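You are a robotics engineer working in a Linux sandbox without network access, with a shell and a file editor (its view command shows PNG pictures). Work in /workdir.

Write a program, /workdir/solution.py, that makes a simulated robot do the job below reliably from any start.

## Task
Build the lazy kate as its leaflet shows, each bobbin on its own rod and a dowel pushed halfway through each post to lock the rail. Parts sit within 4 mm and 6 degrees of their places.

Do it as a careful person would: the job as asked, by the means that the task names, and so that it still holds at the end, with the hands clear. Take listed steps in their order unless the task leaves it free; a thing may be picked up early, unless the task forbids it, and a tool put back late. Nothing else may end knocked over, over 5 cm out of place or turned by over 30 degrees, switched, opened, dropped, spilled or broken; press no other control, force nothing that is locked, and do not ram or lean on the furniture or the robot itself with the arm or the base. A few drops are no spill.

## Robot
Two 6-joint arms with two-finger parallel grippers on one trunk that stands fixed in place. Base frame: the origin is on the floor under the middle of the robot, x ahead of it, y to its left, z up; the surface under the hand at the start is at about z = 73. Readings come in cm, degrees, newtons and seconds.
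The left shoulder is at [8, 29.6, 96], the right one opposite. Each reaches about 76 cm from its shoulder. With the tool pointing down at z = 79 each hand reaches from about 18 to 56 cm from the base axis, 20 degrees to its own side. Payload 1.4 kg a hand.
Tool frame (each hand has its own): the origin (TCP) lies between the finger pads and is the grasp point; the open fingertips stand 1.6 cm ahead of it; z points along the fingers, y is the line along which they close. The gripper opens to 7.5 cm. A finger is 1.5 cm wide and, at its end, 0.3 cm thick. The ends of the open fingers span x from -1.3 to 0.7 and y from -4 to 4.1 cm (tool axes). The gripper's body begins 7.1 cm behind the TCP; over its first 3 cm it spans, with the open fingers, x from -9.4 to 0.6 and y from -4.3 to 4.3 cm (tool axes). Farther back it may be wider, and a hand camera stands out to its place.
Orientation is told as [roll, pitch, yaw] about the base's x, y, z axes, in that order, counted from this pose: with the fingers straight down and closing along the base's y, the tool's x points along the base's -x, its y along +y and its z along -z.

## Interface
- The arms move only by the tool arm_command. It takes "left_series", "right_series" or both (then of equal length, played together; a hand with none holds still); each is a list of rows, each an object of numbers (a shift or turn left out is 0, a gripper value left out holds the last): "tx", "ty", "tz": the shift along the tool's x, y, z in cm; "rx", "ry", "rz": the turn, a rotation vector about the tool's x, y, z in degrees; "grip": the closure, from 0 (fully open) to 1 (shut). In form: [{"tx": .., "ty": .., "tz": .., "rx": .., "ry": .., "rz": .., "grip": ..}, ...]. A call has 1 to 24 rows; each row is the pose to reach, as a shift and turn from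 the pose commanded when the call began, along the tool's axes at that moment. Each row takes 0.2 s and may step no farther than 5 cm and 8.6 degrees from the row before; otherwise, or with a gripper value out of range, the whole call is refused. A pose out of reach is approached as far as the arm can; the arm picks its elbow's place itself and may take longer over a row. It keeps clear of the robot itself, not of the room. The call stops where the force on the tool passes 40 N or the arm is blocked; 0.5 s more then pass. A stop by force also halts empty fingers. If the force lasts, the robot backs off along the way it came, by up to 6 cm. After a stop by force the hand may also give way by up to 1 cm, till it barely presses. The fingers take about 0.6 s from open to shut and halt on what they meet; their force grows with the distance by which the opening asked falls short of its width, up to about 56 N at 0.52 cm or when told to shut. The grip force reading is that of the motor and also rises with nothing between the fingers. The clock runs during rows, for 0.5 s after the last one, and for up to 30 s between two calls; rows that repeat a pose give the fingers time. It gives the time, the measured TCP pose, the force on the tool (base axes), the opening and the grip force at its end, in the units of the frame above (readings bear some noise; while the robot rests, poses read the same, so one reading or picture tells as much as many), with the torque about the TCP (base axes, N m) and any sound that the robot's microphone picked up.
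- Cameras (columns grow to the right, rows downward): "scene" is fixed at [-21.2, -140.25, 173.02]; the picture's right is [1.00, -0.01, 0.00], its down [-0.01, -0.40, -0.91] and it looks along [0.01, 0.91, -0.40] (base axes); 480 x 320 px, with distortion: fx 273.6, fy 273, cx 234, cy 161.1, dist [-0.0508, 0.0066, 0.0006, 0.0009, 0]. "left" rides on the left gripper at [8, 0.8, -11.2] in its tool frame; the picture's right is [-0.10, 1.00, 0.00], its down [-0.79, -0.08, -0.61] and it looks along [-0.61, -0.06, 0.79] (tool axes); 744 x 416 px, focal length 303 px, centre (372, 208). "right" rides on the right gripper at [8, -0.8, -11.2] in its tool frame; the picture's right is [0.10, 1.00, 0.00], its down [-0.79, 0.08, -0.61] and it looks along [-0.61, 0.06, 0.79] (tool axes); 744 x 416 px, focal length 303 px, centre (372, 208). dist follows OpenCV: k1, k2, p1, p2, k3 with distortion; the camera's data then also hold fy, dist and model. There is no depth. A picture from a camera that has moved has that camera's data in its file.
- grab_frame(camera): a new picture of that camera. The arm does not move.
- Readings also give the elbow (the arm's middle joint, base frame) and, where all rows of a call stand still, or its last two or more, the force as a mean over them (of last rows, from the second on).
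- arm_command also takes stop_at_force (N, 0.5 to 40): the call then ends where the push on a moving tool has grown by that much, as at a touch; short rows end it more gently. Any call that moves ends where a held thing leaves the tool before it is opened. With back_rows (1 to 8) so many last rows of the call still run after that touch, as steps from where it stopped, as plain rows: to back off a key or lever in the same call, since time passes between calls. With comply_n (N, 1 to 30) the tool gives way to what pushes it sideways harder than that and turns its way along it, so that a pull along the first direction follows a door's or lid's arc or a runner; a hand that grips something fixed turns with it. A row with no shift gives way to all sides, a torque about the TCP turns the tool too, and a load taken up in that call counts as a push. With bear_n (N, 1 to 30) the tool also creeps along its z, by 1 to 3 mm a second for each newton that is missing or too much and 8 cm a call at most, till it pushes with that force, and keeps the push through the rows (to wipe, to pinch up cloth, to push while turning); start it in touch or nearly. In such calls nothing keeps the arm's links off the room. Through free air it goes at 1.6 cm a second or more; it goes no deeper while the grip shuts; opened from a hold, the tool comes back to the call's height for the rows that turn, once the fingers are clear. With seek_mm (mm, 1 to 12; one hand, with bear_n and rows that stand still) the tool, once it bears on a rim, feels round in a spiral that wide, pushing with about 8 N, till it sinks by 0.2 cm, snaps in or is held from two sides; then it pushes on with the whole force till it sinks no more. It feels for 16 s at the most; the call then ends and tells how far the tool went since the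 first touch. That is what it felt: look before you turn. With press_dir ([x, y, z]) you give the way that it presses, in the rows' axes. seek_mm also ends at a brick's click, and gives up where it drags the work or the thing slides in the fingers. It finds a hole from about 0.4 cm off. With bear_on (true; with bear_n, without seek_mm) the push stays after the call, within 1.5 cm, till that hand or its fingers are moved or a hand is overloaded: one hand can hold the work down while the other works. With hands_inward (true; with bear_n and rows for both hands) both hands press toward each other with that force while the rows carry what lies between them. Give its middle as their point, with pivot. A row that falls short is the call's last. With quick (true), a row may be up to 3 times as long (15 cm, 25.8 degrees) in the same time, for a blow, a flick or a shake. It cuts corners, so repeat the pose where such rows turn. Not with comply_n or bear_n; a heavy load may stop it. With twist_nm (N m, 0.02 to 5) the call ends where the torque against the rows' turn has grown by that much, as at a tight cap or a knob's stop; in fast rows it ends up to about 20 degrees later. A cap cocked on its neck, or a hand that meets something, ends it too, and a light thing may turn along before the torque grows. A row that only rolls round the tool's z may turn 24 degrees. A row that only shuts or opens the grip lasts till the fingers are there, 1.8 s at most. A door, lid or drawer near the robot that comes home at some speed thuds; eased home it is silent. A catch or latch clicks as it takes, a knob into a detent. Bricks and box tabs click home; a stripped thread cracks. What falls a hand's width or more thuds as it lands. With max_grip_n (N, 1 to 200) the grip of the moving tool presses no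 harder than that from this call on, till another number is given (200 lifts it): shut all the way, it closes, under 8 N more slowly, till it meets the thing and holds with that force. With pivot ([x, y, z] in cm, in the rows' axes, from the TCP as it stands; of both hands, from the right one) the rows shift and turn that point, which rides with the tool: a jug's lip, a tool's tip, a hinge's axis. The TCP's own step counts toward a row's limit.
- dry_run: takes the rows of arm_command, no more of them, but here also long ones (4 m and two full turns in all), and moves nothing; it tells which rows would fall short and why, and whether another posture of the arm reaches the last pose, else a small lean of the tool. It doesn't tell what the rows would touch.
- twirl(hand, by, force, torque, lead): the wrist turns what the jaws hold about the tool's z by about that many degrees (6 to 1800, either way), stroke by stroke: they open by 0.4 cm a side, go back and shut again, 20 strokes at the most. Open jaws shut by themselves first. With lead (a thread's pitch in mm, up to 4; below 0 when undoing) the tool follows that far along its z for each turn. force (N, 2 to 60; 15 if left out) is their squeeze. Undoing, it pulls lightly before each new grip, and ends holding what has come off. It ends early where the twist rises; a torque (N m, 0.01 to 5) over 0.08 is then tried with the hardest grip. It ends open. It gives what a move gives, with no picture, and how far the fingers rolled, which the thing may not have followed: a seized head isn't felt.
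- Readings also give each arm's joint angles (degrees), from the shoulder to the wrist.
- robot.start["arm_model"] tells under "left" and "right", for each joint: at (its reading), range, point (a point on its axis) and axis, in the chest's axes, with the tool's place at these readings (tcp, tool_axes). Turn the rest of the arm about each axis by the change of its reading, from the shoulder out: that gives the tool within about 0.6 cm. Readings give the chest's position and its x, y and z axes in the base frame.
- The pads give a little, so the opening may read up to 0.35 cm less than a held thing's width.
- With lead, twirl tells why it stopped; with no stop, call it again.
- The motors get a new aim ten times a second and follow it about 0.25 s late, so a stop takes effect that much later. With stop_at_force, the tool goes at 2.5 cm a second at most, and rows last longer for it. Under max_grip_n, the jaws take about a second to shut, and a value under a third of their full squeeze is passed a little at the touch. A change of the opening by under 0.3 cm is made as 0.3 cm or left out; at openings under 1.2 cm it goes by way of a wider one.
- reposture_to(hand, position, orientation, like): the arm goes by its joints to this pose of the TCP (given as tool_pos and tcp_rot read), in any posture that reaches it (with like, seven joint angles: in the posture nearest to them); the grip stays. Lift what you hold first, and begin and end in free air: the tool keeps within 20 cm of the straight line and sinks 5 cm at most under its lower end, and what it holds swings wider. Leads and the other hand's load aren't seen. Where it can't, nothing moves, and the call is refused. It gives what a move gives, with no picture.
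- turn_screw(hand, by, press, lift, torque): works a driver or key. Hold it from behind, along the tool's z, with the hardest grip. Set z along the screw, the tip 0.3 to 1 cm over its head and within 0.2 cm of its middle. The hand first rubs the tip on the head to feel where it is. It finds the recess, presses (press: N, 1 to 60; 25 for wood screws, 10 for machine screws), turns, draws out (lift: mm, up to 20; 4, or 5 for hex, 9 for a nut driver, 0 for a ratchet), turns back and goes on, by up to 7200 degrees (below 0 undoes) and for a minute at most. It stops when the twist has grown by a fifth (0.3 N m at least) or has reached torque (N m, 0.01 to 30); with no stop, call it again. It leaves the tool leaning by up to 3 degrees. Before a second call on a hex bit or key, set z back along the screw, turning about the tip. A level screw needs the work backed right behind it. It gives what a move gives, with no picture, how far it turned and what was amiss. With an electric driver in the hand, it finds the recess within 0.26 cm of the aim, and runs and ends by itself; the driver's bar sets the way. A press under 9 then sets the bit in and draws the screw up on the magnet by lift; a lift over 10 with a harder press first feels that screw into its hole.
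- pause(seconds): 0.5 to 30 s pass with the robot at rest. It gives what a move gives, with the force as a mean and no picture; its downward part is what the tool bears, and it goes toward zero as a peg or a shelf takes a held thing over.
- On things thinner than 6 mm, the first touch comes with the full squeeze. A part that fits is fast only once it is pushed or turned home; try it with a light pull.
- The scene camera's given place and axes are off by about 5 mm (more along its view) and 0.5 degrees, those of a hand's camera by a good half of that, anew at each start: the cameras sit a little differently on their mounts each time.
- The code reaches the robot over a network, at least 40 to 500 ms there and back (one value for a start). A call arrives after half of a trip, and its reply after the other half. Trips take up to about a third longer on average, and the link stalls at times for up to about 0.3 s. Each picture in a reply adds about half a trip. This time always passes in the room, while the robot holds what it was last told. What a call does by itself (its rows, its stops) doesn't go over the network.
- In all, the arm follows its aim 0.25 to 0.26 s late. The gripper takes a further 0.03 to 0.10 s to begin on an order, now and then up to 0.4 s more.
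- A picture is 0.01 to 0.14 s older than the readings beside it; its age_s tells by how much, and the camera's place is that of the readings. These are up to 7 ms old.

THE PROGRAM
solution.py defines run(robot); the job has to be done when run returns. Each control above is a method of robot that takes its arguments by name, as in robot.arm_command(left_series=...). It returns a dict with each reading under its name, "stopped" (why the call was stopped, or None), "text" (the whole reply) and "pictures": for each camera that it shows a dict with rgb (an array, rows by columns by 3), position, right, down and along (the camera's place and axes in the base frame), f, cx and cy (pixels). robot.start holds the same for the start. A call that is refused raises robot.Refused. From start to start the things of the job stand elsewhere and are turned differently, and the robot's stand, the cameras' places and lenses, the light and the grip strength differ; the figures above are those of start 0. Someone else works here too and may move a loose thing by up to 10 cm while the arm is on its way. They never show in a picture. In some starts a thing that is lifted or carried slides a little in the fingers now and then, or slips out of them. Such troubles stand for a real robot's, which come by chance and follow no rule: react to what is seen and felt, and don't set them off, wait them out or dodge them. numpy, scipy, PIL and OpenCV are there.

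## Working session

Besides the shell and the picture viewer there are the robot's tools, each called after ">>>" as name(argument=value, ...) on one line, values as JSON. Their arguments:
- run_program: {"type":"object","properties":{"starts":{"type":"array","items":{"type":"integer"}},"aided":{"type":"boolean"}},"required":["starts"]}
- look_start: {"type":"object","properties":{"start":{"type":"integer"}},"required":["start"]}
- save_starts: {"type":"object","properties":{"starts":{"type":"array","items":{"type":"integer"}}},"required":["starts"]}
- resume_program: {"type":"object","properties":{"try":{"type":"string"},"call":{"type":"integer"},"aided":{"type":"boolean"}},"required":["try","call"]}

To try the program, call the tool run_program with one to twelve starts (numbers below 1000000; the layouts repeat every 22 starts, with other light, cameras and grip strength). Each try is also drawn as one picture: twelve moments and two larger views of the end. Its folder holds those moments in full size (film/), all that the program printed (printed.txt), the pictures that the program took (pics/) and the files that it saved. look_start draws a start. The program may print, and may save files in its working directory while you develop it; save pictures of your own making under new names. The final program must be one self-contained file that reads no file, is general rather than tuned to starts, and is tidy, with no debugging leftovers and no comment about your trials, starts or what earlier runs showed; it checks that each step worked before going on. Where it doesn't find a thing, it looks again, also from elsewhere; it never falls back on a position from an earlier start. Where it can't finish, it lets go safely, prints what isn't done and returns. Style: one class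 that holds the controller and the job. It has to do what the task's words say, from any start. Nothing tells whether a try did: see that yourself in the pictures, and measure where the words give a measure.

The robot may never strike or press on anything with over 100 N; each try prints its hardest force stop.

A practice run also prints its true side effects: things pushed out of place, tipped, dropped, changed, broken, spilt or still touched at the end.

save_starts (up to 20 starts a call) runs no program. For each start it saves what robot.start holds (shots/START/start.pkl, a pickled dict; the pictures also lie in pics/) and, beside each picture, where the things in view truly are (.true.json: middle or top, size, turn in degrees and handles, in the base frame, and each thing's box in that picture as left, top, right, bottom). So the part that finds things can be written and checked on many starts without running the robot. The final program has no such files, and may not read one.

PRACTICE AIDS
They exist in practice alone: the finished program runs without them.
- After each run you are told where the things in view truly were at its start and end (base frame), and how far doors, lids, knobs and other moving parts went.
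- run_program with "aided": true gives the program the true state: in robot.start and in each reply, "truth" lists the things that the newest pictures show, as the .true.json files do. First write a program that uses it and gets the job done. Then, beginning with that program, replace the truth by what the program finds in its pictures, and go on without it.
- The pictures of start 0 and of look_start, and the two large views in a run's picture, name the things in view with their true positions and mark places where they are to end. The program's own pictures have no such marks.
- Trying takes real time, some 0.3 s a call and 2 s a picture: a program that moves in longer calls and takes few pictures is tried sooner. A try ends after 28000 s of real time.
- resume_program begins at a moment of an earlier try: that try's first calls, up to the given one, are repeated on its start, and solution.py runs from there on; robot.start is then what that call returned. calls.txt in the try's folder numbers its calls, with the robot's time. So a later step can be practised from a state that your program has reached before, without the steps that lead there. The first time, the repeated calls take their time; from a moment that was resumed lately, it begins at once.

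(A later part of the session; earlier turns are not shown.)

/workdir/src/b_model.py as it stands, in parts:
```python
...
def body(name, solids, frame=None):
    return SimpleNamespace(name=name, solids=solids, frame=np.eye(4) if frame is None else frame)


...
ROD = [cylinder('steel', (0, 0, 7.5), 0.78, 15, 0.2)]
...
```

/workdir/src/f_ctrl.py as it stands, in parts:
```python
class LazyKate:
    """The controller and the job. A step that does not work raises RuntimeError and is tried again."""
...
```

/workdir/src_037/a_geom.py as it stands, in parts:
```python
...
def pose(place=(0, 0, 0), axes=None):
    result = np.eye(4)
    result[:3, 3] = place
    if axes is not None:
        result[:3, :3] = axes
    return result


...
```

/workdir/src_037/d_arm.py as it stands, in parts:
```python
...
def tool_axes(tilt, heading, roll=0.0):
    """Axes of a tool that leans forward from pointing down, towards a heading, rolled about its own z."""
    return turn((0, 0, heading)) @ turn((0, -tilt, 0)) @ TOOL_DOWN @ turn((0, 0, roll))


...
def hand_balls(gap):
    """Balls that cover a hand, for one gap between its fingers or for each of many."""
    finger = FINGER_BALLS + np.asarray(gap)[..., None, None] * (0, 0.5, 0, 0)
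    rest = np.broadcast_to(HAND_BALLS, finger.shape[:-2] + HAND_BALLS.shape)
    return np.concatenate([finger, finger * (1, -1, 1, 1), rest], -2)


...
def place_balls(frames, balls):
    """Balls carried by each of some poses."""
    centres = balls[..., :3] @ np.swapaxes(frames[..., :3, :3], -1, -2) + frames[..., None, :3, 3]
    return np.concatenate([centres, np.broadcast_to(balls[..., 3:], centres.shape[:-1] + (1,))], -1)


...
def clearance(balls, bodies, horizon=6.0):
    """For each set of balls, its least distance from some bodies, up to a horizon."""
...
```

```bash
cd /workdir && awk -F'[][]' '$2>=205 && $2<=285' runs/038_start118/notes.txt | grep -v "route\|anchor" | cut -c1-250
```

```text
[205] sight rod True 0.74 189 [-0.19  0.2   0.01 -1.5  -1.23 -0.01]
[205] SURVEY 2 [-0.03  0.03  0.  ] 
[206] t=337.2 right n=6  tool=[ -5.98 -14.21  18.65] F=[0.9, 0.2, -1.9] gap=3.51 
[207] sight rod True 0.7 291 [-0.2   0.21  0.01 -1.76 -1.53 -0.  ]
[207] SURVEY 3 [-0.01  0.01  0.  ] 
[207] PLAN washer right 5.8 grip [-0.21 -0.37  1.16] toolz [ 0.21  0.37 -0.91] drop 7 stop None
[208] t=342.4 left n=18  tool=[-19.38  40.68  28.7 ] F=[0.8, -0.6, -1.4] gap=1.48 
[209] t=346.5 right n=17  tool=[-11.94  20.46   7.31] F=[-2.7, -3.5, -0.3] gap=3.51 
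[210] t=347.9 right n=1 {'max_grip_n': 200} tool=[-11.95  20.48   7.34] F=[0.0, 0.5, 0.2] gap=5.92 
[211] sight washer True 0.96 76 [ 0.02  0.05 -0.08 -1.1   0.55  0.02]
[212] t=349.9 right n=5  tool=[-10.53  22.11   4.12] F=[-2.2, -4.3, 0.8] gap=5.92 
[213] sight washer True 0.95 76 [ 0.02  0.07 -0.09 -0.96  0.42  0.  ]
[214] t=352.1 right n=6 {'stop_at_force': 15} tool=[-10.1   22.77   1.86] F=[-3.1, -5.2, 0.2] gap=5.92 
[214] miss [ 0.07  0.05 -0.04]
[215] t=353.9 right n=1 {'max_grip_n': 20} tool=[-9.99 22.91  1.86] F=[-3.5, -3.7, 0.8] gap=4.0 
[216] t=355.8 right n=6  tool=[-10.14  22.72   4.48] F=[1.2, 0.7, -2.2] gap=4.0 
[217] held own washer True 0.9 52 [ 0.06  0.13 -0.05  0.27  0.23 -0.  ]
[217] PLAN washer right 1.5 grip [-0.11 -0.2   1.14] toolz [ 0.2   0.34 -0.92] drop 5 stop None
[218] t=360.6 right n=17  tool=[ 0.61 -6.79 19.42] F=[0.7, 0.1, 0.9] gap=4.0 
[219] t=364.5 left n=16  tool=[-10.88   6.99  21.3 ] F=[-2.5, 1.4, -0.2] gap=1.48 
[221] held own washer True 0.9 58 [ 0.05  0.01 -0.03  0.33 -0.28 -0.11]
[221] held witness washer None 1.0 14 [-0.04 -0.13  0.16  0.58  0.99 -0.17]
[221] steady rod 0.78 158 [ 0.03 -0.09  0.02  0.12  0.02 -0.02]
[221] OFF height=15.96 aside=0.30 angle=0.50 rise=0.00  | host  doubt [-0.01  0.01  0.  ]
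[222] t=368.0 right n=9 {'stop_at_force': 15} tool=[ 0.77 -6.69 18.52] F=[0.6, -0.1, 0.8] gap=4.0 
[224] held own washer True 0.89 57 [ 0.05  0.1  -0.07  0.17 -0.48  0.07]
[224] held witness washer None 1.0 15 [-0.01 -0.01  0.04  0.91  0.67 -0.14]
[224] steady rod 0.71 140 [ 0.02 -0.04  0.01  0.06  0.01 -0.01]
[224] OFF height=15.05 aside=0.06 angle=0.15 rise=0.00  | host  doubt [-0.01  0.01  0.  ]
[225] t=371.6 right n=9 {'stop_at_force': 15} tool=[ 0.74 -6.77 17.17] F=[-0.4, -0.3, 1.3] gap=4.0 
[227] held own washer True 0.88 58 [ 0.03  0.16 -0.07  0.09 -0.31  0.03]
[227] held witness washer None 0.93 14 [-0.    0.03 -0.01  0.7   0.32 -0.08]
[227] steady rod 0.75 140 [-0.   -0.02  0.01 -0.   -0.06 -0.01]
[227] OFF height=13.69 aside=0.11 angle=0.11 rise=0.00  | host  doubt [-0.01  0.01  0.  ]
[227] ERR [ 0.03  0.08 -0.  ]
[228] t=376.2 right n=14 {'stop_at_force': 12} tool=[ 0.88 -6.65 15.67] F=[1.0, 0.1, 2.0] gap=4.0 
[230] held own washer True 0.98 50 [ 0.08  0.15 -0.13  0.7  -0.4  -0.05]
[230] held witness washer True 0.73 22 [-0.03 -0.08  0.07  0.45  0.54 -0.12]
[230] sight rod True 0.72 141 [-0.16  0.07 -0.01 -0.95 -1.29 -0.01]
[230] OFF height=12.20 aside=0.21 angle=0.26 rise=0.00  | host  doubt [-0.    0.04  0.  ]
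[231] t=381.1 right n=14 {'stop_at_force': 12} tool=[ 0.97 -6.88  8.39] F=[-1.0, -0.3, 2.2] gap=4.0 
[233] held own washer True 0.69 29 [-0.02  0.   -0.02 -0.02 -0.65  0.02]
[233] held witness washer True 0.55 22 [-0.03 -0.02 -0.    0.37 -0.42 -0.03]
[233] sight rod True 0.52 69 [-0.21  0.18 -0.   -1.45 -1.56 -0.  ]
[233] OFF height=4.90 aside=0.02 angle=0.42 rise=0.00  | host  doubt [-0.03  0.1   0.  ]
[234] t=383.3 right n=1 {'max_grip_n': 200} tool=[ 1.03 -6.86  8.27] F=[-3.0, -1.1, 0.2] gap=4.81 
[235] t=385.6 right n=8  tool=[ 0.3  -9.16 12.82] F=[-0.2, 0.5, -1.3] gap=4.81 
[237] seated washer [(0.95, 41, -0.08), (0.98, 41, -0.07), (0.98, 41, -0.08)]
[237] sight rod True 0.55 135 [ 0.01 -0.46 -0.01  2.27  0.44  0.02]
[237] CONFIRM washer True height=-0.07 aside=0.37 angle=1.98 rise=0.00  axial 0.02
[237] TROUBLE the washer does not sit right
[237] AGAIN washer 
[237] PLAN washer right 3.9 grip [0.   0.   1.75] toolz [-0.01 -0.03 -1.  ] drop None stop [[  0.   0.   1.]
[238] t=396.0 right n=24  tool=[ 1.71 -6.59 10.02] F=[-8.1, -3.9, -1.0] gap=4.81 
[239] t=397.1 right n=2  tool=[ 1.41 -6.69  9.68] F=[-2.8, -1.0, -0.1] gap=4.81 
[240] t=398.1 right n=1 {'max_grip_n': 200} tool=[ 1.43 -6.72  9.67] F=[-4.5, -1.9, 0.4] gap=5.89 
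[241] sight washer True 0.89 63 [ 0.01 -0.03  0.    0.89  0.59 -0.04]
[241] sight yellow bobbin True 0.59 34 [ 0.09  0.01 -0.04 -0.47 -0.83  0.01]
[241] sight blue bobbin None 0.0 0 [-0.07  0.07  0.02 -0.03 -0.25 -0.02]
[241] sight rail False 0.4 91 [ -1.68  -0.02  -0.03  -2.05  -0.34 -13.29]
[242] t=404.2 right n=24  tool=[ -9.86 -21.84  18.73] F=[3.1, -0.5, 0.2] gap=5.89 
[243] detect rail  0.96 190 47.9 True True [-14.82  -4.32   1.07] [ -4.34 -13.4  -16.71]
[243] detect rail  0.98 192 70.5 True True [-14.87  -4.04   0.81] [ 0.65 -2.13 -0.32]
[243] detect rail  0.98 195 52.8 True True [-14.9   -3.97   0.75] [ -5.9  -13.55  -0.61]
[243] detect rail  0.97 192 54.6 True True [-14.82  -4.18   0.93] [6.84 9.21 0.17]
[243] detect rail  0.0 0 -0.0 True True [27.44 -4.88  0.6 ] [0. 0. 0.]
[243] detect rail  0.0 0 -0.0 True True [27.22 -4.08  0.97] [0. 0. 0.]
[243] detect rail  0.0 1 -0.6 True True [26.9  -5.4   0.97] [-0.01  0.01  0.72]
[243] detect rail  0.0 0 -0.0 True True [27.73 -3.91  0.6 ] [0. 0. 0.]
[243] PLAN washer right 4.0 grip [0.   0.   1.75] toolz [-0.02 -0.02 -1.  ] drop None stop [[  0.   0.   1.]
[244] t=414.6 right n=23  tool=[ 1.63 -6.7   9.97] F=[0.6, -0.4, 0.3] gap=5.89 
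[245] sight washer True 0.86 63 [ 0.   -0.04  0.01  0.96  0.81 -0.05]
[245] sight yellow bobbin True 0.59 17 [-0.09  0.04 -0.02 -0.19  0.22 -0.  ]
[245] sight blue bobbin None 0.0 0 [-0.07  0.07  0.02 -0.03 -0.25 -0.02]
[245] sight rail True 1.0 88 [ 0.07 -0.06  0.21  0.28 -2.71  0.11]
[246] t=416.7 right n=5  tool=[ 0.38 -7.41  8.57] F=[-1.4, -0.5, 26.0] gap=5.89 
[247] sight washer True 0.84 64 [-0.08 -0.05 -0.02  0.83  0.47 -0.04]
[247] sight yellow bobbin None 0.0 0 [-0.09  0.04 -0.02 -0.19  0.22 -0.  ]
[247] sight blue bobbin True 0.91 53 [ 0.08  0.04 -0.04 -0.32 -0.37 -4.01]
[247] sight rail True 1.0 99 [ 0.07 -0.07  0.22  0.28 -2.7   0.18]
[248] t=419.0 right n=10 {'stop_at_force': 15} tool=[-0.32 -7.74  9.09] F=[2.3, 0.0, 15.4] gap=5.89 STOP stopped in row 5 (right hand): the force on the tool passed its limit at 47 N (the readings are from after the stop); the commanded pose is now t
[248] miss [-2.32 -0.12  4.83]
[249] t=423.2 right n=1 {'max_grip_n': 20} tool=[-0.46 -7.64  9.03] F=[4.6, 2.0, 14.8] gap=0.7 stops so far: 1, the hardest at 47 N
[249] GRIP FAILED 0.7 4.1
[250] t=425.1 right n=1 {'max_grip_n': 200} tool=[-0.59 -7.48  9.31] F=[-1.8, 0.4, 2.2] gap=5.89 stops so far: 1, the hardest at 47 N
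[251] t=426.9 right n=6  tool=[ 0.15 -7.28 11.97] F=[-3.3, -1.3, -0.5] gap=5.89 stops so far: 1, the hardest at 47 N
[251] PLAN washer right 3.0 grip [0.   0.   1.75] toolz [-0.02 -0.02 -1.  ] drop None stop [[  0.   0.   1.]
[252] t=432.4 right n=5  tool=[ 1.2  -6.93  9.36] F=[0.4, 0.1, -0.7] gap=5.89 stops so far: 1, the hardest at 47 N
[253] sight washer True 0.91 65 [-0.17 -0.07  0.02  0.74  0.54 -0.04]
[253] sight yellow bobbin None 0.67 12 [ 0.09 -0.39 -0.03  0.22 -0.57 -0.05]
[253] sight blue bobbin None 0.67 3 [ 0.12  0.01  0.    0.   -0.04 -0.03]
[253] sight rail True 1.0 93 [ 0.08 -0.06  0.23  0.26 -2.72  0.18]
[254] t=434.5 right n=4  tool=[ 0.39 -7.62  8.57] F=[-2.1, -1.1, 23.9] gap=5.92 stops so far: 1, the hardest at 47 N
[255] sight washer True 0.92 65 [-0.15 -0.06 -0.04  0.92  0.41 -0.03]
[255] sight yellow bobbin None 0.0 0 [-0.09  0.04 -0.02 -0.19  0.22 -0.  ]
[255] sight blue bobbin True 0.91 55 [ 0.11  0.05 -0.04 -0.27 -0.34 -6.15]
[255] sight rail True 1.0 100 [ 0.08 -0.06  0.25  0.25 -2.66  0.18]
[256] t=436.9 right n=10 {'stop_at_force': 15} tool=[ 0.06 -8.    9.04] F=[5.0, 2.6, 15.3] gap=5.89 STOP stopped in row 5 (right hand): the force on the tool passed its limit at 41 N (the readings are from after the stop); the commanded pose is now t
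[256] miss [-1.97  0.45  4.84]
[257] t=441.1 right n=1 {'max_grip_n': 20} tool=[ 0.   -7.53  9.02] F=[4.4, 2.6, 15.8] gap=0.7 stops so far: 2, the hardest at 47 N
[257] GRIP FAILED 0.7 4.1
[258] t=442.4 right n=1 {'max_grip_n': 200} tool=[-0.26 -7.3   8.99] F=[-2.6, 4.9, 14.5] gap=5.86 stops so far: 2, the hardest at 47 N
[259] t=444.4 right n=7  tool=[ 0.27 -7.41 12.  ] F=[-4.1, -2.1, -0.9] gap=5.92 stops so far: 2, the hardest at 47 N
[259] TROUBLE no hand can get at the washer
[259] AGAIN washer 
[261] seated washer [(0.96, 79, -0.06), (0.95, 81, -0.06), (0.95, 81, -0.06)]
[261] sight rod True 0.56 126 [ 0.18 -0.21 -0.    2.06  1.34 -0.02]
[261] CONFIRM washer True height=-0.06 aside=0.07 angle=0.18 rise=0.00  axial 0.03
[261] STEP washer ck_261.pkl t=444.4 cpu=92
[263] sight rod True 0.81 43 [-0.11  0.21  0.   -1.38 -1.22  0.02]
[263] SURVEY 2 [-0.23  0.41  0.  ] 
[264] t=454.4 right n=15  tool=[-0.17 -1.92 19.23] F=[-0.4, -0.4, 1.1] gap=5.92 stops so far: 2, the hardest at 47 N
[265] sight rod True 0.76 140 [-0.12  0.23 -0.02 -1.9  -1.59  0.03]
[265] SURVEY 3 [0.01 0.02 0.  ] 
[265] PLAN washer left 6.6 grip [-0.55 -0.15  1.07] toolz [ 0.55  0.15 -0.82] drop 4 stop None
[266] t=460.1 left n=21  tool=[-13.63  29.47   6.39] F=[-2.1, -0.3, 1.1] gap=1.48 stops so far: 2, the hardest at 47 N
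[267] t=461.1 left n=1 {'max_grip_n': 200} tool=[-13.54  29.47   6.41] F=[-0.6, 0.4, -0.7] gap=5.89 stops so far: 2, the hardest at 47 N
[268] sight washer True 0.92 72 [ 0.09  0.03 -0.06 -0.11  0.39 -0.  ]
[269] t=463.3 left n=5  tool=[-12.01  30.21   3.87] F=[-2.1, 0.5, 1.5] gap=5.89 stops so far: 2, the hardest at 47 N
[270] sight washer True 0.87 69 [ 0.12  0.04 -0.05 -0.33  0.48 -0.  ]
[271] t=465.5 left n=6 {'stop_at_force': 15} tool=[-10.4   30.32   1.78] F=[-1.8, 0.1, 1.2] gap=5.89 stops so far: 2, the hardest at 47 N
[271] miss [-0.02  0.09 -0.04]
[272] t=467.3 left n=1 {'max_grip_n': 20} tool=[-10.25  30.28   1.81] F=[0.7, -0.1, 0.5] gap=3.97 stops so far: 2, the hardest at 47 N
[273] t=469.2 left n=6  tool=[-10.26  30.32   4.71] F=[0.4, -0.1, -2.3] gap=3.97 stops so far: 2, the hardest at 47 N
[274] held own washer True 0.96 54 [ 0.24  0.05  0.05 -0.98 -0.75  0.01]
[274] PLAN washer left 2.7 grip [-0.49 -0.13  0.95] toolz [ 0.55  0.15 -0.82] drop 4 stop None
[275] t=473.2 right n=13  tool=[-18.68 -27.38  28.43] F=[1.8, -0.5, 1.8] gap=5.92 stops so far: 2, the hardest at 47 N
[276] t=477.1 left n=16  tool=[ 0.24  0.65 19.47] F=[-4.3, 3.5, -0.3] gap=3.97 stops so far: 2, the hardest at 47 N
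[278] held own washer True 0.96 54 [ 0.19 -0.05 -0.06 -0.27 -0.04 -0.  ]
[278] held witness washer None 1.0 10 [-0.06  0.03  0.03 -0.04  0.21  0.03]
[278] steady rod 0.72 137 [-0.03 -0.06 -0.01  0.18 -0.06 -0.  ]
[278] OFF height=16.21 aside=0.17 angle=0.84 rise=0.00  | host  doubt [0.01 0.02 0.  ]
[279] t=480.8 left n=9 {'stop_at_force': 15} tool=[ 0.29  0.69 18.09] F=[0.6, 0.2, 0.9] gap=3.94 stops so far: 2, the hardest at 47 N
[281] held own washer True 0.94 54 [ 0.07 -0.03 -0.05 -0.15 -0.28 -0.04]
[281] held witness washer None 0.91 11 [-0.01  0.01  0.01 -0.15  0.07  0.02]
[281] steady rod 0.68 155 [-0.01 -0.   -0.02  0.09 -0.05  0.01]
[281] OFF height=14.75 aside=0.18 angle=0.44 rise=0.00  | host  doubt [0.01 0.02 0.  ]
[282] t=484.4 left n=9 {'stop_at_force': 15} tool=[ 0.4   0.58 16.96] F=[0.2, -0.2, 1.4] gap=3.94 stops so far: 2, the hardest at 47 N
[284] held own washer True 1.0 55 [ 0.07 -0.   -0.02 -0.16 -0.14  0.08]
[284] held witness washer None 0.91 11 [-0.01  0.01  0.02 -0.07  0.07  0.02]
[284] steady rod 0.62 147 [-0.    0.01  0.   -0.04  0.04 -0.  ]
[284] OFF height=13.63 aside=0.03 angle=0.16 rise=0.00  | host  doubt [0.01 0.02 0.  ]
[284] ERR [ 0.01 -0.04  0.  ]
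[285] t=489.1 left n=14 {'stop_at_force': 12} tool=[ 0.41  0.49 15.48] F=[0.3, 0.5, 2.1] gap=3.94 stops so far: 2, the hardest at 47 N
```

```bash
cd /workdir && sed -n 60,142p src/d_arm.py
```

```text
    for k, link in zip((0, 1, 2, 3, 5), linkage.links):
        points.append(points[-1] + frames[k] @ link)
    tool = np.zeros(joints.shape[:-1] + (4, 4))
    tool[..., :3, :3], tool[..., :3, 3], tool[..., 3, 3] = frames[5] @ TOOL_DOWN, points[5], 1
    axes = [frame[..., axis] for frame, axis in zip(frames, (2, 1, 1, 1, 0, 2))]
    return tool, np.stack(points[:5] + points[4:5], -2), np.stack(axes, -2)


def backward(linkage, tools):
    """Joint angles, elbow up, for tool poses. Out of reach, the arm comes out stretched."""
    axes = tools[..., :3, :3] @ TOOL_DOWN
    wrist = tools[..., :3, 3] - axes @ linkage.links[4] - linkage.foot
    swing = np.degrees(np.arctan2(wrist[..., 1], wrist[..., 0]))
    local = spin(2, -swing) @ axes
    pitch = np.arctan2(local[..., 0, 2], local[..., 2, 2])
    side = -np.arcsin(np.clip(local[..., 1, 2], -1, 1))
    roll = np.arctan2(local[..., 1, 0], local[..., 1, 1])
    offset, upper, fore, drop = linkage.links[:4, 2] + 1j * linkage.links[:4, 0]
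    span = wrist[..., 2] + 1j * np.hypot(wrist[..., 0], wrist[..., 1]) - offset - drop * np.exp(1j * pitch)
    bend = np.arccos(np.clip((abs(span) ** 2 - abs(upper) ** 2 - abs(fore) ** 2) / (2 * abs(upper * fore)), -1, 1))
    elbow = bend - np.angle(fore / upper)
    shoulder = np.angle(span / (upper + fore * np.exp(1j * elbow)))
    rest = np.degrees(np.stack([shoulder, elbow, pitch - shoulder - elbow, side, roll], -1))
    return np.concatenate([swing[..., None], rest], -1)


def joint_room(linkage, joints):
    """Degrees left before the nearest joint limit or a nearly stretched elbow."""
    stretched = -np.degrees(np.arctan2(linkage.links[2, 0], linkage.links[2, 2]))
    room = np.minimum(joints - linkage.limits[:, 0], linkage.limits[:, 1] - joints)
    room[..., 2] = np.minimum(room[..., 2], joints[..., 2] - stretched - 16)
    room[..., 4] -= 10
    return room.min(-1)


def sag_torques(points, axes):
    """Roughly the torque that the arm's own weight puts on each joint, in N m."""
    centres = np.array([(points[1] + points[2]) / 2, (points[2] + points[3]) / 2, points[4], points[4] - 6 * axes[5]])
    weights = np.array([15, 10, 4.5, 9]) * (np.array([1, 2, 3, 5]) >= np.arange(6)[:, None])
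    moments = (cross(centres - points[:, None], -Z) * weights[..., None]).sum(1) / 100
    return (moments * axes).sum(1)


def hand_balls(gap):
    """Balls that cover a hand, for one gap between its fingers or for each of many."""
    finger = FINGER_BALLS + np.asarray(gap)[..., None, None] * (0, 0.5, 0, 0)
    rest = np.broadcast_to(HAND_BALLS, finger.shape[:-2] + HAND_BALLS.shape)
    return np.concatenate([finger, finger * (1, -1, 1, 1), rest], -2)


def shape_balls(solids):
    """Balls that roughly fill a shape."""
    balls = []
    for solid in solids:
        if solid.colour == 'hole':
            continue
        radius = min(solid.half.min(), 1.2)
        counts = np.ceil((solid.half - radius) / max(radius, 0.5) - 0.05).astype(int) + 1
        spans = [np.linspace(radius - half, half - radius, count) for half, count in zip(solid.half, counts)]
        grid = np.stack(np.meshgrid(*spans), -1).reshape(-1, 3)
        if solid.kind == 'cylinder':
            rim = np.abs(grid[:, :2]).max(1) > solid.half[0] - radius - 1e-6
            grid = grid[rim]
            grid[:, :2] = unit(grid[:, :2]) * (solid.half[0] - radius)
        balls.append(np.column_stack([carry(solid.frame, grid), np.full(len(grid), radius)]))
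    return np.vstack(balls)


def place_balls(frames, balls):
    """Balls carried by each of some poses."""
    centres = balls[..., :3] @ np.swapaxes(frames[..., :3, :3], -1, -2) + frames[..., None, :3, 3]
    return np.concatenate([centres, np.broadcast_to(balls[..., 3:], centres.shape[:-1] + (1,))], -1)


def link_balls(points):
    """Balls along the upper arm, the forearm and the wrist, from the joints' points."""
    steps = [(1, 0.6, 4.5), (1, 0.8, 4.5), (1, 1.0, 5.5), (2, 0.2, 5.0), (2, 0.4, 4.0), (2, 0.6, 4.0), (2, 0.8, 4.0),
             (2, 1.0, 4.8), (3, 0.6, 5.0), (3, 1.0, 5.8)]
    centres = np.stack([points[..., k, :] * (1 - share) + points[..., k + 1, :] * share for k, share, _ in steps], -2)
    radii = np.broadcast_to(np.array(steps)[:, 2:], centres.shape[:-1] + (1,))
    return np.concatenate([centres, radii], -1)
```

```bash
cd /workdir && python ov.py 038_start118 236 237 245 247
```

```text
(no output)
```

View /workdir/v/m.png

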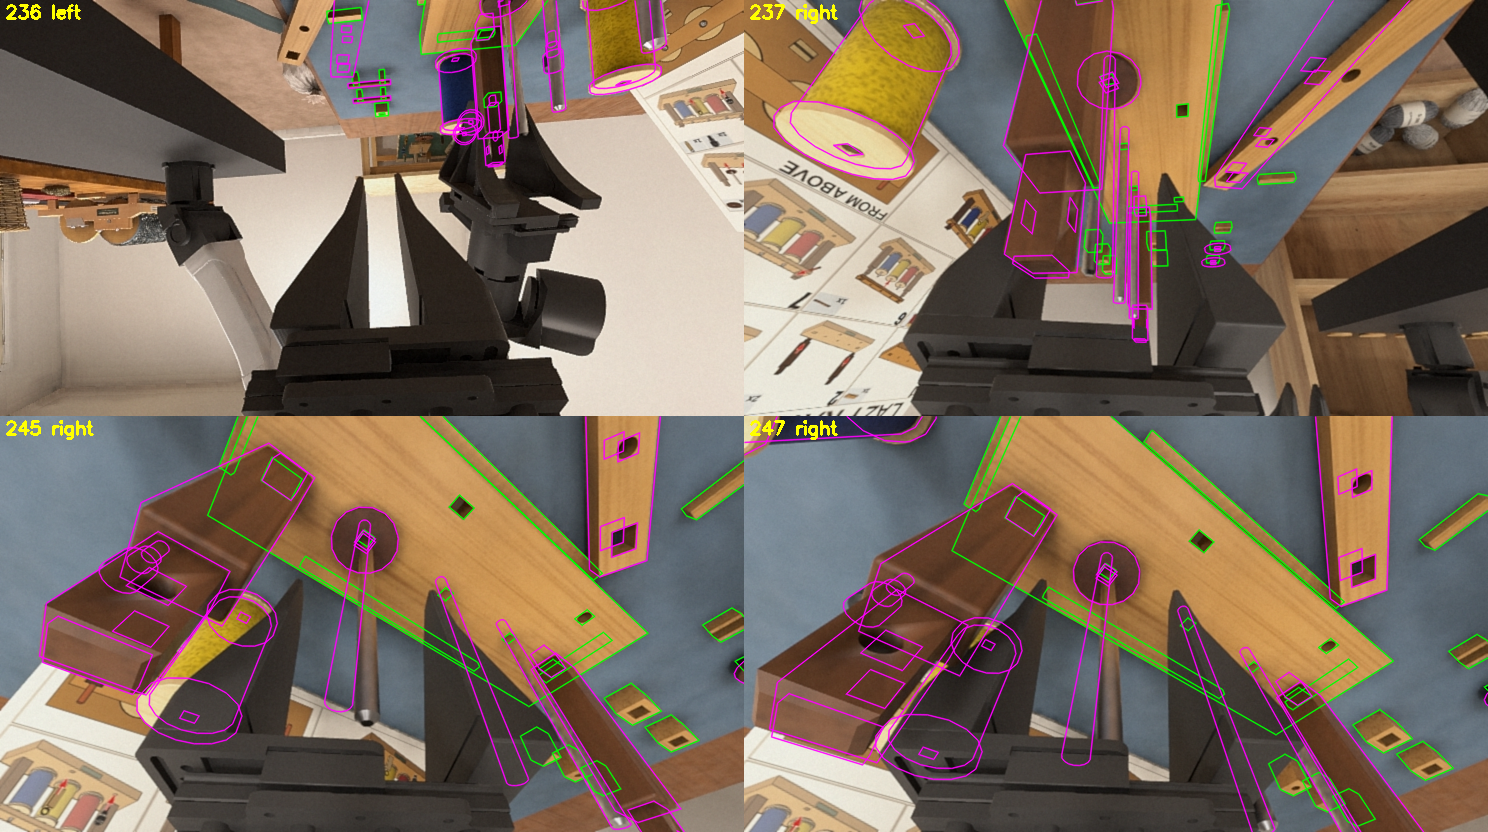

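```bash
cd /workdir && sed -n 1,30p src/d_arm.py; cat > t64.py <<'EOF'
exec(open('/workdir/offlib.py').read())
LazyKate.note=lambda s,*a:None
rod=body('',ROD,pose((0,0,0.5)))
for x in (-3,-2,-1,0,1,2,3):
    print(x,[round(float(clearance(place_balls(pose((x,y,z),tool_axes(0,0)),hand_balls(5.9)),[rod])),1) for z in (9,8,6,4.15) for y in (0,1.5)])
EOF
python t64.py
```

```text
# ---------------------------------------------------------------- the arms

TOOL_DOWN = np.diag([-1.0, 1.0, -1.0])
FULL_GAP = 7.5
TAKING_PLAY, LEAVING_PLAY = 1.8, 0.8
JOINT_LEVERS = np.array([0.8, 0.8, 0.6, 0.35, 0.3, 0.2])

# A finger's outline from its own camera, as (x, y beyond the pad, z) in the tool frame.
FINGER_BACK = np.array([(0.6, 0.31, 1.55), (0.6, 0.455, 0.8), (0.6, 0.6, -0.11), (0.6, 0.745, -0.9),
                        (0.6, 0.985, -1.65), (0.6, 1.265, -2.3), (0.6, 1.5, -2.95), (0.6, 1.745, -3.45)])
FINGER_PAD = np.array([(0.5, 0.05, 1.6), (-0.45, 0.05, 1.6), (-0.9, 0.055, 1.16), (-1.27, 0.06, 0.77),
                       (-1.6, 0.05, 0.33), (-1.96, 0.065, -0.04), (-2.33, 0.08, -0.4)])
FINGER_ROOT = np.array([(0.6, 2.7, -5.2), (0.6, 2.9, -7), (-9.4, 2.9, -7), (-9.4, 0, -6), (-5, 0, -3.4), (0.6, 0, -7)])
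# Balls (x, y, z, radius) that cover one finger and the rest of the hand.
FINGER_BALLS = np.array([(x, radius, z, radius) for z, radius, xs in [
    (1.38, 0.22, (0.4, 0.0, -0.4)), (0.6, 0.27, (0.35, -0.4, -1.1)), (-0.5, 0.38, (0.25, -0.9, -2.0)),
    (-1.9, 0.58, (0.05, -1.5, -3.0)), (-3.5, 0.9, (-0.25, -2.3, -4.3)), (-5.6, 1.35, (-0.7, -3.2, -5.7, -8.1))]
    for x in xs])
HAND_BALLS = np.array([(x, y, -8.2, 1.6) for x in (-0.9, -3.3, -5.7, -8.0) for y in (-3.4, -1.1, 1.1, 3.4)]
                      + [(-4.4, 0, -11.5, 3.2), (-4.4, 0, -14.5, 3.2), (-4.4, 0, -17.5, 3.5), (-8.0, 0, -11, 1.8),
                         (0.5, 0, -12.7, 1.0), (3, 0, -12.6, 1.1), (5.5, 0, -12.4, 1.3), (8.6, 0, -12.1, 2.6)])


def tool_axes(tilt, heading, roll=0.0):
    """Axes of a tool that leans forward from pointing down, towards a heading, rolled about its own z."""
    return turn((0, 0, heading)) @ turn((0, -tilt, 0)) @ TOOL_DOWN @ turn((0, 0, roll))


def spin(axis, angles):
    """Rotation matrices about one of the three axes."""
-3 [0.3, 0.1, -0.6, -0.9, -1.0, -1.5, -2.2, -1.5]
-2 [0.5, 0.3, -0.2, -0.6, -0.4, -0.8, -1.2, -0.8]
-1 [0.2, 0.1, -0.6, -0.9, -0.9, -1.6, -0.9, -1.6]
0 [0.4, 0.2, -0.4, -0.7, -0.6, -1.0, -0.6, -1.0]
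1 [0.9, 0.7, 0.3, 0.1, 0.2, -0.0, 0.2, -0.0]
2 [1.6, 1.5, 1.2, 1.0, 1.1, 0.9, 0.3, 0.8]
3 [2.4, 2.3, 2.1, 2.0, 2.0, 1.9, 0.1, 0.6]
```

```bash
cd /workdir && awk -F'[][]' '$2>=50 && $2<=80' runs/038_start118/notes.txt | grep -v "route\|anchor\|sight base\|held " | cut -c1-220; echo; awk -F'[][]' '$2>=618 && $2<=700' runs/038_start127/notes.txt | grep -v "route\|anchor\|sight base" | cut -c1-250
```

```text
[50] t=95.5 right n=6 {'bear_n': 9} tool=[  2.07 -12.73  12.48] F=[2.2, 0.8, 1.7] gap=2.73 
[52] OFF height=1.36 aside=0.49 angle=4.29 rise=0.00  | host  doubt [-0.01  0.04  0.  ]
[53] t=114.9 right n=6 {'bear_n': 9, 'seek_mm': 4} tool=[  2.14 -12.82  10.8 ] F=[-5.6, -0.5, 11.8] gap=2.73 the right tool went since the first touch: [0.14, 0.06, -0.53]
[55] SLID [-0.22  0.01 -0.04 -0.36  4.21 -0.45] 54 62
[55] OFF height=0.10 aside=0.52 angle=4.84 rise=0.00  | host  doubt [-0.    0.04  0.  ]
[56] t=119.2 right n=8 {'stop_at_force': 12} tool=[  1.26 -12.66  10.87] F=[3.5, -2.8, 9.3] gap=2.73 
[58] OFF height=0.10 aside=0.21 angle=1.04 rise=0.00  | host  doubt [-0.01  0.04  0.  ]
[59] t=121.9 right n=1 {'max_grip_n': 200} tool=[ -0.27 -12.8    7.46] F=[-0.2, -0.3, 2.7] gap=3.51 
[60] t=124.5 right n=10  tool=[ -6.82 -12.8    8.57] F=[2.0, -0.9, -3.2] gap=3.51 
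[62] seated post [(0.86, 254, 0.49), (0.85, 254, 0.49), (0.86, 252, 0.49)]
[62] CONFIRM post True height=0.49 aside=0.21 angle=0.73 rise=0.00  axial 0.02
[62] TROUBLE the post does not sit right
[62] AGAIN post 
[62] PLAN post right 9.9 grip [ 0.   0.  10.5] toolz [ 0.5   0.01 -0.87] drop 0.0 stop None
[63] t=130.5 right n=20  tool=[ -1.77 -12.67  16.6 ] F=[-0.4, 0.5, 1.3] gap=3.51 
[64] t=131.5 right n=1 {'max_grip_n': 200} tool=[ -1.76 -12.7   16.56] F=[-2.9, -0.4, -0.4] gap=4.61 
[65] sight post True 0.92 170 [ 0.25 -0.16 -0.6  -0.66  0.6  -0.75]
[65] sight yellow bobbin True 0.88 49 [-0.07 -0.    0.02  0.07 -0.38 -0.  ]
[65] sight blue bobbin True 0.95 117 [-0.02  0.04 -0.01 -0.06 -0.4   0.01]
[65] sight rail None 0.0 0 [  0.    -0.    -0.54  -5.36 -13.39  -0.01]
[65] sight peg True 0.85 34 [ 0.04  0.04 -0.07  0.03 -0.57  0.58]
[66] t=133.9 right n=5  tool=[  0.03 -12.69  13.22] F=[-4.5, -0.6, -0.4] gap=4.61 
[67] sight post True 0.85 208 [ 0.23 -0.16 -0.68 -0.61 -0.3  -0.67]
[67] sight yellow bobbin True 0.87 55 [ 0.19  0.06 -0.07  0.16 -0.73  0.  ]
[67] sight blue bobbin True 0.93 134 [-0.07  0.07  0.02 -0.03 -0.25 -0.02]
[67] sight rail None 0.0 0 [  0.    -0.    -0.54  -5.36 -13.39  -0.01]
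[67] sight peg True 1.0 36 [ 0.05  0.03 -0.1  -0.19 -1.01 -5.8 ]
[68] t=136.5 right n=6 {'stop_at_force': 15} tool=[  1.27 -12.6   10.96] F=[-1.3, -0.2, 0.1] gap=4.61 
[68] miss [-0.01 -0.16  0.05]
[69] t=137.5 right n=1 {'max_grip_n': 200} tool=[  1.33 -12.61  10.98] F=[-3.4, -1.0, 0.4] gap=2.73 
[70] PLAN post right 5.0 grip [ 0.02 -0.01 10.42] toolz [ 0.5  -0.   -0.87] drop 0.0 stop None
[71] t=139.7 left n=3  tool=[ 0.07  9.42 14.96] F=[-2.2, 1.9, 1.2] gap=7.51 
[72] t=140.9 right n=3 {'stop_at_force': 12} tool=[  1.27 -12.78  10.87] F=[0.7, 2.1, 3.4] gap=2.73 
[74] OFF height=-0.00 aside=0.04 angle=0.56 rise=0.00  | host  doubt [-0.01  0.    0.  ]
[75] t=143.8 right n=1 {'max_grip_n': 200} tool=[  1.28 -12.77  10.92] F=[1.5, 0.1, 1.8] gap=3.51 
[76] t=146.6 right n=11  tool=[ -2.42 -12.96  17.22] F=[1.0, -0.4, -1.5] gap=3.51 
[78] seated post [(0.9, 269, 0.01), (0.9, 269, 0.01), (0.9, 270, 0.02)]
[78] CONFIRM post True height=0.00 aside=0.02 angle=0.73 rise=0.00  axial 0.01
[78] STEP post ck_78.pkl t=146.6 cpu=32
[78] PLAN post left 9.9 grip [ 0.   0.  10.5] toolz [ 0.5   0.   -0.87] drop 0.0 stop None
[79] t=148.9 left n=1 {'max_grip_n': 200} tool=[ 0.17  9.47 14.98] F=[0.9, -0.2, 1.6] gap=4.61 
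[80] t=152.6 left n=15  tool=[-2.78 34.73 15.32] F=[0.1, 0.0, 2.1] gap=4.61 

[618] held own peg True 0.58 57 [ 0.15  0.07  0.04 -0.12 -2.14  0.04]
[618] held witness peg True 0.82 17 [-0.06 -0.01 -0.06  0.36 -0.26  0.12]
[618] OFF height=3.47 aside=0.62 angle=0.79 rise=0.00  | host  doubt [0.01 0.02 0.  ]
[619] t=1012.9 right n=9 {'stop_at_force': 15} tool=[-4.13  9.46  8.4 ] F=[-0.8, -2.0, 1.9] gap=2.05 stops so far: 1, the hardest at 46 N
[621] held own peg True 0.56 57 [ 0.06  0.09  0.03 -0.06 -0.47  0.48]
[621] held witness peg None 1.0 15 [-0.06 -0.01 -0.06  0.16  0.07  0.07]
[621] OFF height=3.58 aside=0.14 angle=0.05 rise=0.00  | host  doubt [0.01 0.02 0.  ]
[622] t=1016.5 right n=9 {'stop_at_force': 15} tool=[-4.13  9.58  6.89] F=[-2.0, -1.7, 2.9] gap=2.05 stops so far: 1, the hardest at 46 N
[624] held own peg True 0.64 56 [ 0.06  0.09  0.03 -0.97  0.28  0.55]
[624] held witness peg True 0.75 16 [-0.07 -0.01 -0.02  0.12 -0.18  0.08]
[624] OFF height=1.99 aside=0.06 angle=0.13 rise=0.00  | host  doubt [0.   0.02 0.  ]
[624] ERR [ 0.02 -0.06  0.  ]
[625] t=1021.0 right n=24 {'stop_at_force': 12} tool=[-4.2   9.53  6.35] F=[-1.9, -2.0, 4.3] gap=2.05 STOP stopped in row 13 (right hand): the force on the tool changed by as much as was asked; the commanded pose now lies on the row's line, as far al
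[627] held own peg True 0.66 44 [-0.04 -0.02 -0.03 -0.12  0.92 -0.1 ]
[627] held witness peg True 1.0 18 [-0.1  -0.05 -0.02 -0.24 -0.37  0.11]
[627] OFF height=1.48 aside=0.05 angle=0.35 rise=0.00  | host  doubt [0.   0.02 0.  ]
[628] t=1024.0 right n=6 {'bear_n': 9} tool=[-4.19  9.54  6.33] F=[-3.3, -4.4, 11.0] gap=2.05 stops so far: 1, the hardest at 46 N
[630] held own peg True 0.63 46 [-0.07 -0.01  0.01 -1.24  0.51  0.39]
[630] held witness peg True 0.82 17 [-0.06 -0.03 -0.03  0.53 -0.93 -0.01]
[630] OFF height=1.52 aside=0.09 angle=0.57 rise=0.00  | host  doubt [0.01 0.02 0.  ]
[631] t=1039.1 right n=6 {'bear_n': 9, 'seek_mm': 4} tool=[-5.12 10.25  6.92] F=[-5.1, -7.8, 18.7] gap=2.05 the right tool went since the first touch: [-0.87, 0.64, 0.72] | stops so far: 1, the hardest at 46 N
[633] held own peg True 0.86 56 [ 0.06  0.01  0.03 -0.27  1.33 -0.21]
[633] held witness peg True 0.94 17 [-0.02 -0.01 -0.03  0.13 -0.15 -0.  ]
[633] OFF height=2.30 aside=1.26 angle=3.09 rise=0.00  | host  doubt [0.01 0.02 0.  ]
[634] t=1042.2 right n=7 {'stop_at_force': 20} tool=[-4.55  9.18  7.02] F=[-0.4, -1.2, -2.4] gap=2.05 stops so far: 1, the hardest at 46 N
[635] t=1047.8 left n=24  tool=[-3.89 10.45 25.96] F=[-0.1, 1.4, -1.3] gap=1.35 stops so far: 1, the hardest at 46 N
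[636] t=1049.6 left n=6  tool=[-3.87  9.26 27.33] F=[0.5, 0.6, -1.1] gap=1.35 stops so far: 1, the hardest at 46 N
[638] held own peg True 0.62 56 [ 0.17  0.1   0.03 -0.69 -0.37  0.27]
[638] held witness peg None 0.82 11 [-0.04 -0.04 -0.01  0.69 -0.69 -0.09]
[638] OFF height=2.08 aside=0.63 angle=2.72 rise=0.00  | host  doubt [0.02 0.02 0.  ]
[639] t=1054.0 right n=9 {'stop_at_force': 15} tool=[-4.29  9.4   8.16] F=[-1.9, -1.5, 1.7] gap=2.05 stops so far: 1, the hardest at 46 N
[641] held own peg True 0.56 55 [ 0.08  0.05  0.03  0.41 -1.41 -0.07]
[641] held witness peg None 0.91 11 [-0.03 -0.07 -0.02  1.09 -0.57 -0.39]
[641] OFF height=3.41 aside=0.18 angle=1.15 rise=0.00  | host  doubt [0.02 0.02 0.  ]
[642] t=1057.6 right n=9 {'stop_at_force': 15} tool=[-4.19  9.62  7.24] F=[-0.9, -0.3, 2.3] gap=2.05 stops so far: 1, the hardest at 46 N
[644] held own peg True 0.63 54 [ 0.02  0.05 -0.    0.31 -0.28  0.38]
[644] held witness peg None 1.0 9 [-0.03 -0.05 -0.01  0.61 -0.14 -0.16]
[644] OFF height=2.36 aside=0.08 angle=0.47 rise=0.00  | host  doubt [0.02 0.02 0.  ]
[644] ERR [ 0.07 -0.01  0.  ]
[645] t=1064.2 right n=24 {'stop_at_force': 12} tool=[-4.32  9.74  5.84] F=[-0.6, -3.3, 1.0] gap=2.05 stops so far: 1, the hardest at 46 N
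[646] t=1066.9 right n=17 {'stop_at_force': 12} tool=[-4.21  9.73  5.84] F=[0.7, 1.6, 1.1] gap=2.05 STOP stopped in row 11 (right hand): the force on the tool changed by as much as was asked; the commanded pose now lies on the row's line, as far alon
[648] held own peg True 0.64 39 [ 0.   -0.03 -0.06 -1.4   0.26 -0.05]
[648] held witness peg None 0.9 10 [ 0.02 -0.02 -0.01  0.69 -0.18 -0.13]
[648] OFF height=0.93 aside=0.14 angle=0.73 rise=0.00  | host  doubt [0.02 0.02 0.  ]
[649] t=1069.3 right n=5 {'stop_at_force': 12} tool=[-4.06  9.62  5.87] F=[-0.8, -1.5, 2.8] gap=2.05 STOP stopped in row 3 (right hand): the force on the tool changed by as much as was asked; the commanded pose now lies on the row's line, as far alon
[651] held own peg True 0.62 40 [-0.08 -0.01 -0.01 -0.89  0.69  0.29]
[651] held witness peg None 1.0 9 [ 0.01 -0.02 -0.01  0.95 -0.47 -0.11]
[651] OFF height=1.00 aside=0.12 angle=0.55 rise=0.00  | host  doubt [0.02 0.02 0.  ]
[652] t=1072.2 right n=6 {'bear_n': 12} tool=[-4.08  9.62  5.87] F=[-3.3, -4.4, 6.7] gap=2.05 stops so far: 1, the hardest at 46 N
[654] held own peg True 0.6 42 [-0.05 -0.02  0.02 -1.06  0.68  0.21]
[654] held witness peg None 1.0 9 [-0.   -0.03 -0.01  0.91 -0.28 -0.11]
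[654] OFF height=1.06 aside=0.09 angle=0.39 rise=0.00  | host  doubt [0.02 0.02 0.  ]
[655] t=1075.6 right n=23 {'stop_at_force': 12} tool=[-4.06  9.62  5.96] F=[-0.8, -0.7, 5.1] gap=2.05 STOP stopped in row 8 (right hand): the force on the tool changed by as much as was asked; the commanded pose now lies on the row's line, as far alo
[657] held own peg True 0.62 42 [-0.01  0.01 -0.02 -0.9   0.44  0.15]
[657] held witness peg None 1.0 9 [ 0.   -0.03 -0.01  0.71  0.12 -0.16]
[657] OFF height=1.08 aside=0.08 angle=0.51 rise=0.00  | host  doubt [0.02 0.02 0.  ]
[658] t=1078.6 right n=6 {'bear_n': 12} tool=[-4.05  9.6   5.92] F=[-2.0, -2.2, 8.9] gap=2.05 stops so far: 1, the hardest at 46 N
[660] held own peg True 0.64 42 [-0.03 -0.01  0.02 -0.8   0.34  0.12]
[660] held witness peg None 0.91 11 [ 0.06  0.02  0.01  1.52 -2.    0.07]
[660] OFF height=1.10 aside=0.10 angle=1.10 rise=0.00  | host  doubt [0.02 0.02 0.  ]
[661] t=1081.9 right n=23 {'stop_at_force': 12} tool=[-4.07  9.63  5.99] F=[-0.6, -0.1, 5.4] gap=2.05 STOP stopped in row 7 (right hand): the force on the tool changed by as much as was asked; the commanded pose now lies on the row's line, as far alo
[663] held own peg True 0.68 41 [-0.03 -0.01 -0.02 -0.7   0.49  0.09]
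[663] held witness peg None 1.0 9 [ 0.03 -0.01 -0.    1.3  -1.48 -0.  ]
[663] OFF height=1.14 aside=0.09 angle=1.60 rise=0.00  | host  doubt [0.02 0.02 0.  ]
[664] t=1085.4 right n=9 {'stop_at_force': 20} tool=[-4.2   9.55  8.66] F=[1.4, 1.7, -2.1] gap=2.05 stops so far: 1, the hardest at 46 N
[664] TROUBLE the peg hangs on its way in
[664] AGAIN peg 
[664] PLAN peg right 7.6 grip [0.74 0.09 4.04] toolz [ 0.83  0.47 -0.32] drop None stop [[ -0.    -1.     0.  ]
[665] t=1092.7 right n=24  tool=[ -5.73 -19.76  17.79] F=[2.1, 1.6, -0.3] gap=2.05 stops so far: 1, the hardest at 46 N
[666] t=1096.0 right n=13  tool=[ -0.18 -25.76   4.64] F=[-0.9, 0.3, 1.8] gap=2.05 stops so far: 1, the hardest at 46 N
[667] held own peg True 0.93 54 [-0.05  0.09  0.19  0.72 -0.38 -1.96]
[668] t=1099.8 right n=12 {'stop_at_force': 8} tool=[ -0.03 -25.69   1.86] F=[-0.5, -1.1, 0.7] gap=2.05 stops so far: 1, the hardest at 46 N
[669] t=1100.8 right n=1 {'max_grip_n': 200} tool=[  0.01 -25.71   1.81] F=[-2.4, 0.1, 1.1] gap=2.85 stops so far: 1, the hardest at 46 N
[670] t=1103.0 right n=8  tool=[  0.02 -27.26   6.73] F=[-0.4, 1.1, -1.1] gap=2.85 stops so far: 1, the hardest at 46 N
[671] sight peg True 0.91 56 [ 0.31 -0.16 -0.09  0.79 -0.05 -3.56]
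[671] PLAN peg right 6.6 grip [ 0.78 -0.    4.15] toolz [ 0.03  0.51 -0.86] drop 0.0 stop None
[672] t=1105.2 right n=5  tool=[  0.03 -28.79   6.77] F=[0.8, -0.9, 0.0] gap=2.85 stops so far: 1, the hardest at 46 N
[673] t=1106.2 right n=1 {'max_grip_n': 200} tool=[  0.03 -28.77   6.76] F=[0.5, 0.7, 1.3] gap=3.95 stops so far: 1, the hardest at 46 N
[674] sight peg True 1.0 51 [ 0.28  0.04 -0.18  0.45  0.01 -3.43]
[675] t=1108.2 right n=5  tool=[  0.12 -27.17   3.95] F=[-1.3, -0.5, 2.1] gap=3.95 stops so far: 1, the hardest at 46 N
[676] sight peg True 0.87 63 [ 0.3  -0.03 -0.11  1.4  -0.07 -3.25]
[677] t=1110.3 right n=6 {'stop_at_force': 15} tool=[  0.22 -25.88   1.63] F=[-2.1, -0.5, 2.1] gap=3.95 stops so far: 1, the hardest at 46 N
[677] miss [ 0.13  0.02 -0.02]
[678] t=1111.5 right n=1 {'max_grip_n': 200} tool=[  0.27 -25.87   1.63] F=[-0.9, -0.6, 1.3] gap=2.05 stops so far: 1, the hardest at 46 N
[679] t=1113.5 right n=7  tool=[  0.22 -25.87   4.42] F=[1.0, -0.5, -2.0] gap=2.05 stops so far: 1, the hardest at 46 N
[680] held own peg True 0.93 59 [-0.02 -0.07  0.11  1.04  0.05  0.09]
[680] PLAN peg right 3.9 grip [ 0.63 -0.01  4.18] toolz [ 0.02  0.52 -0.86] drop 0.0 stop None
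[681] t=1118.6 left n=18  tool=[-14.01  26.09  28.39] F=[1.2, -0.3, 2.1] gap=1.35 stops so far: 1, the hardest at 46 N
[682] t=1124.4 right n=24  tool=[ 4.02 -4.22 21.27] F=[-1.8, -3.0, 0.0] gap=2.05 stops so far: 1, the hardest at 46 N
[683] t=1128.4 right n=17  tool=[-3.95  9.87  9.43] F=[-0.3, 0.7, 1.9] gap=2.05 stops so far: 1, the hardest at 46 N
[684] t=1131.9 left n=14  tool=[ 5.11 25.84 13.51] F=[-2.9, -1.7, 0.2] gap=1.35 stops so far: 1, the hardest at 46 N
[686] held own peg True 0.84 56 [ 0.05  0.02  0.03 -0.08 -0.43  0.01]
[686] held witness peg None 1.0 15 [-0.08 -0.02 -0.03 -0.15  0.05  0.06]
[686] OFF height=4.39 aside=0.23 angle=0.50 rise=0.00  | host  doubt [0.01 0.01 0.  ]
[687] t=1135.6 right n=9 {'stop_at_force': 15} tool=[-4.07  9.72  8.3 ] F=[-0.6, -0.6, 1.7] gap=2.05 stops so far: 1, the hardest at 46 N
[689] held own peg True 0.76 55 [ 0.09 -0.    0.01  0.42 -0.24 -0.23]
[689] held witness peg True 1.0 16 [-0.02  0.   -0.03  0.02 -0.24  0.07]
[689] OFF height=3.33 aside=0.07 angle=0.56 rise=0.00  | host  doubt [0.   0.01 0.  ]
[690] t=1139.4 right n=9 {'stop_at_force': 15} tool=[-3.98  9.69  7.21] F=[-0.4, -0.7, 2.2] gap=2.05 stops so far: 1, the hardest at 46 N
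[692] held own peg True 0.73 59 [-0.08 -0.05 -0.02 -0.04  0.62 -0.12]
[692] held witness peg True 0.88 16 [-0.02  0.01 -0.03  0.21 -0.46  0.04]
[692] OFF height=2.20 aside=0.09 angle=0.40 rise=0.00  | host  doubt [0.   0.01 0.  ]
[692] ERR [-0.06 -0.04  0.  ]
[693] t=1144.1 right n=14 {'stop_at_force': 12} tool=[-4.06  9.69  5.52] F=[-3.3, -3.8, 2.2] gap=2.05 stops so far: 1, the hardest at 46 N
[695] held own peg True 0.78 40 [-0.06 -0.02 -0.    0.48  0.52 -0.06]
[695] held witness peg None 1.0 5 [-0.01 -0.   -0.01  0.12 -0.3   0.01]
[695] OFF height=0.51 aside=0.08 angle=0.45 rise=0.00  | host  doubt [0.   0.02 0.  ]
[696] t=1146.8 right n=4 {'stop_at_force': 12} tool=[-3.98  9.66  4.98] F=[-3.5, -4.1, 5.6] gap=2.05 stops so far: 1, the hardest at 46 N
[698] held own peg True 0.72 29 [-0.    0.01  0.04  0.75 -0.05 -0.06]
[698] held witness peg None 0.89 9 [-0.07 -0.02 -0.03 -0.14 -0.2   0.08]
[698] OFF height=0.07 aside=0.05 angle=0.19 rise=0.00  | host  doubt [0.01 0.02 0.  ]
[699] t=1149.0 right n=1 {'max_grip_n': 200} tool=[-4.06  9.8   4.94] F=[-2.0, -2.6, 1.2] gap=2.85 stops so far: 1, the hardest at 46 N
[700] t=1151.2 right n=8  tool=[-8.2   7.35  7.04] F=[1.7, 3.4, -2.2] gap=2.85 stops so far: 1, the hardest at 46 N
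```

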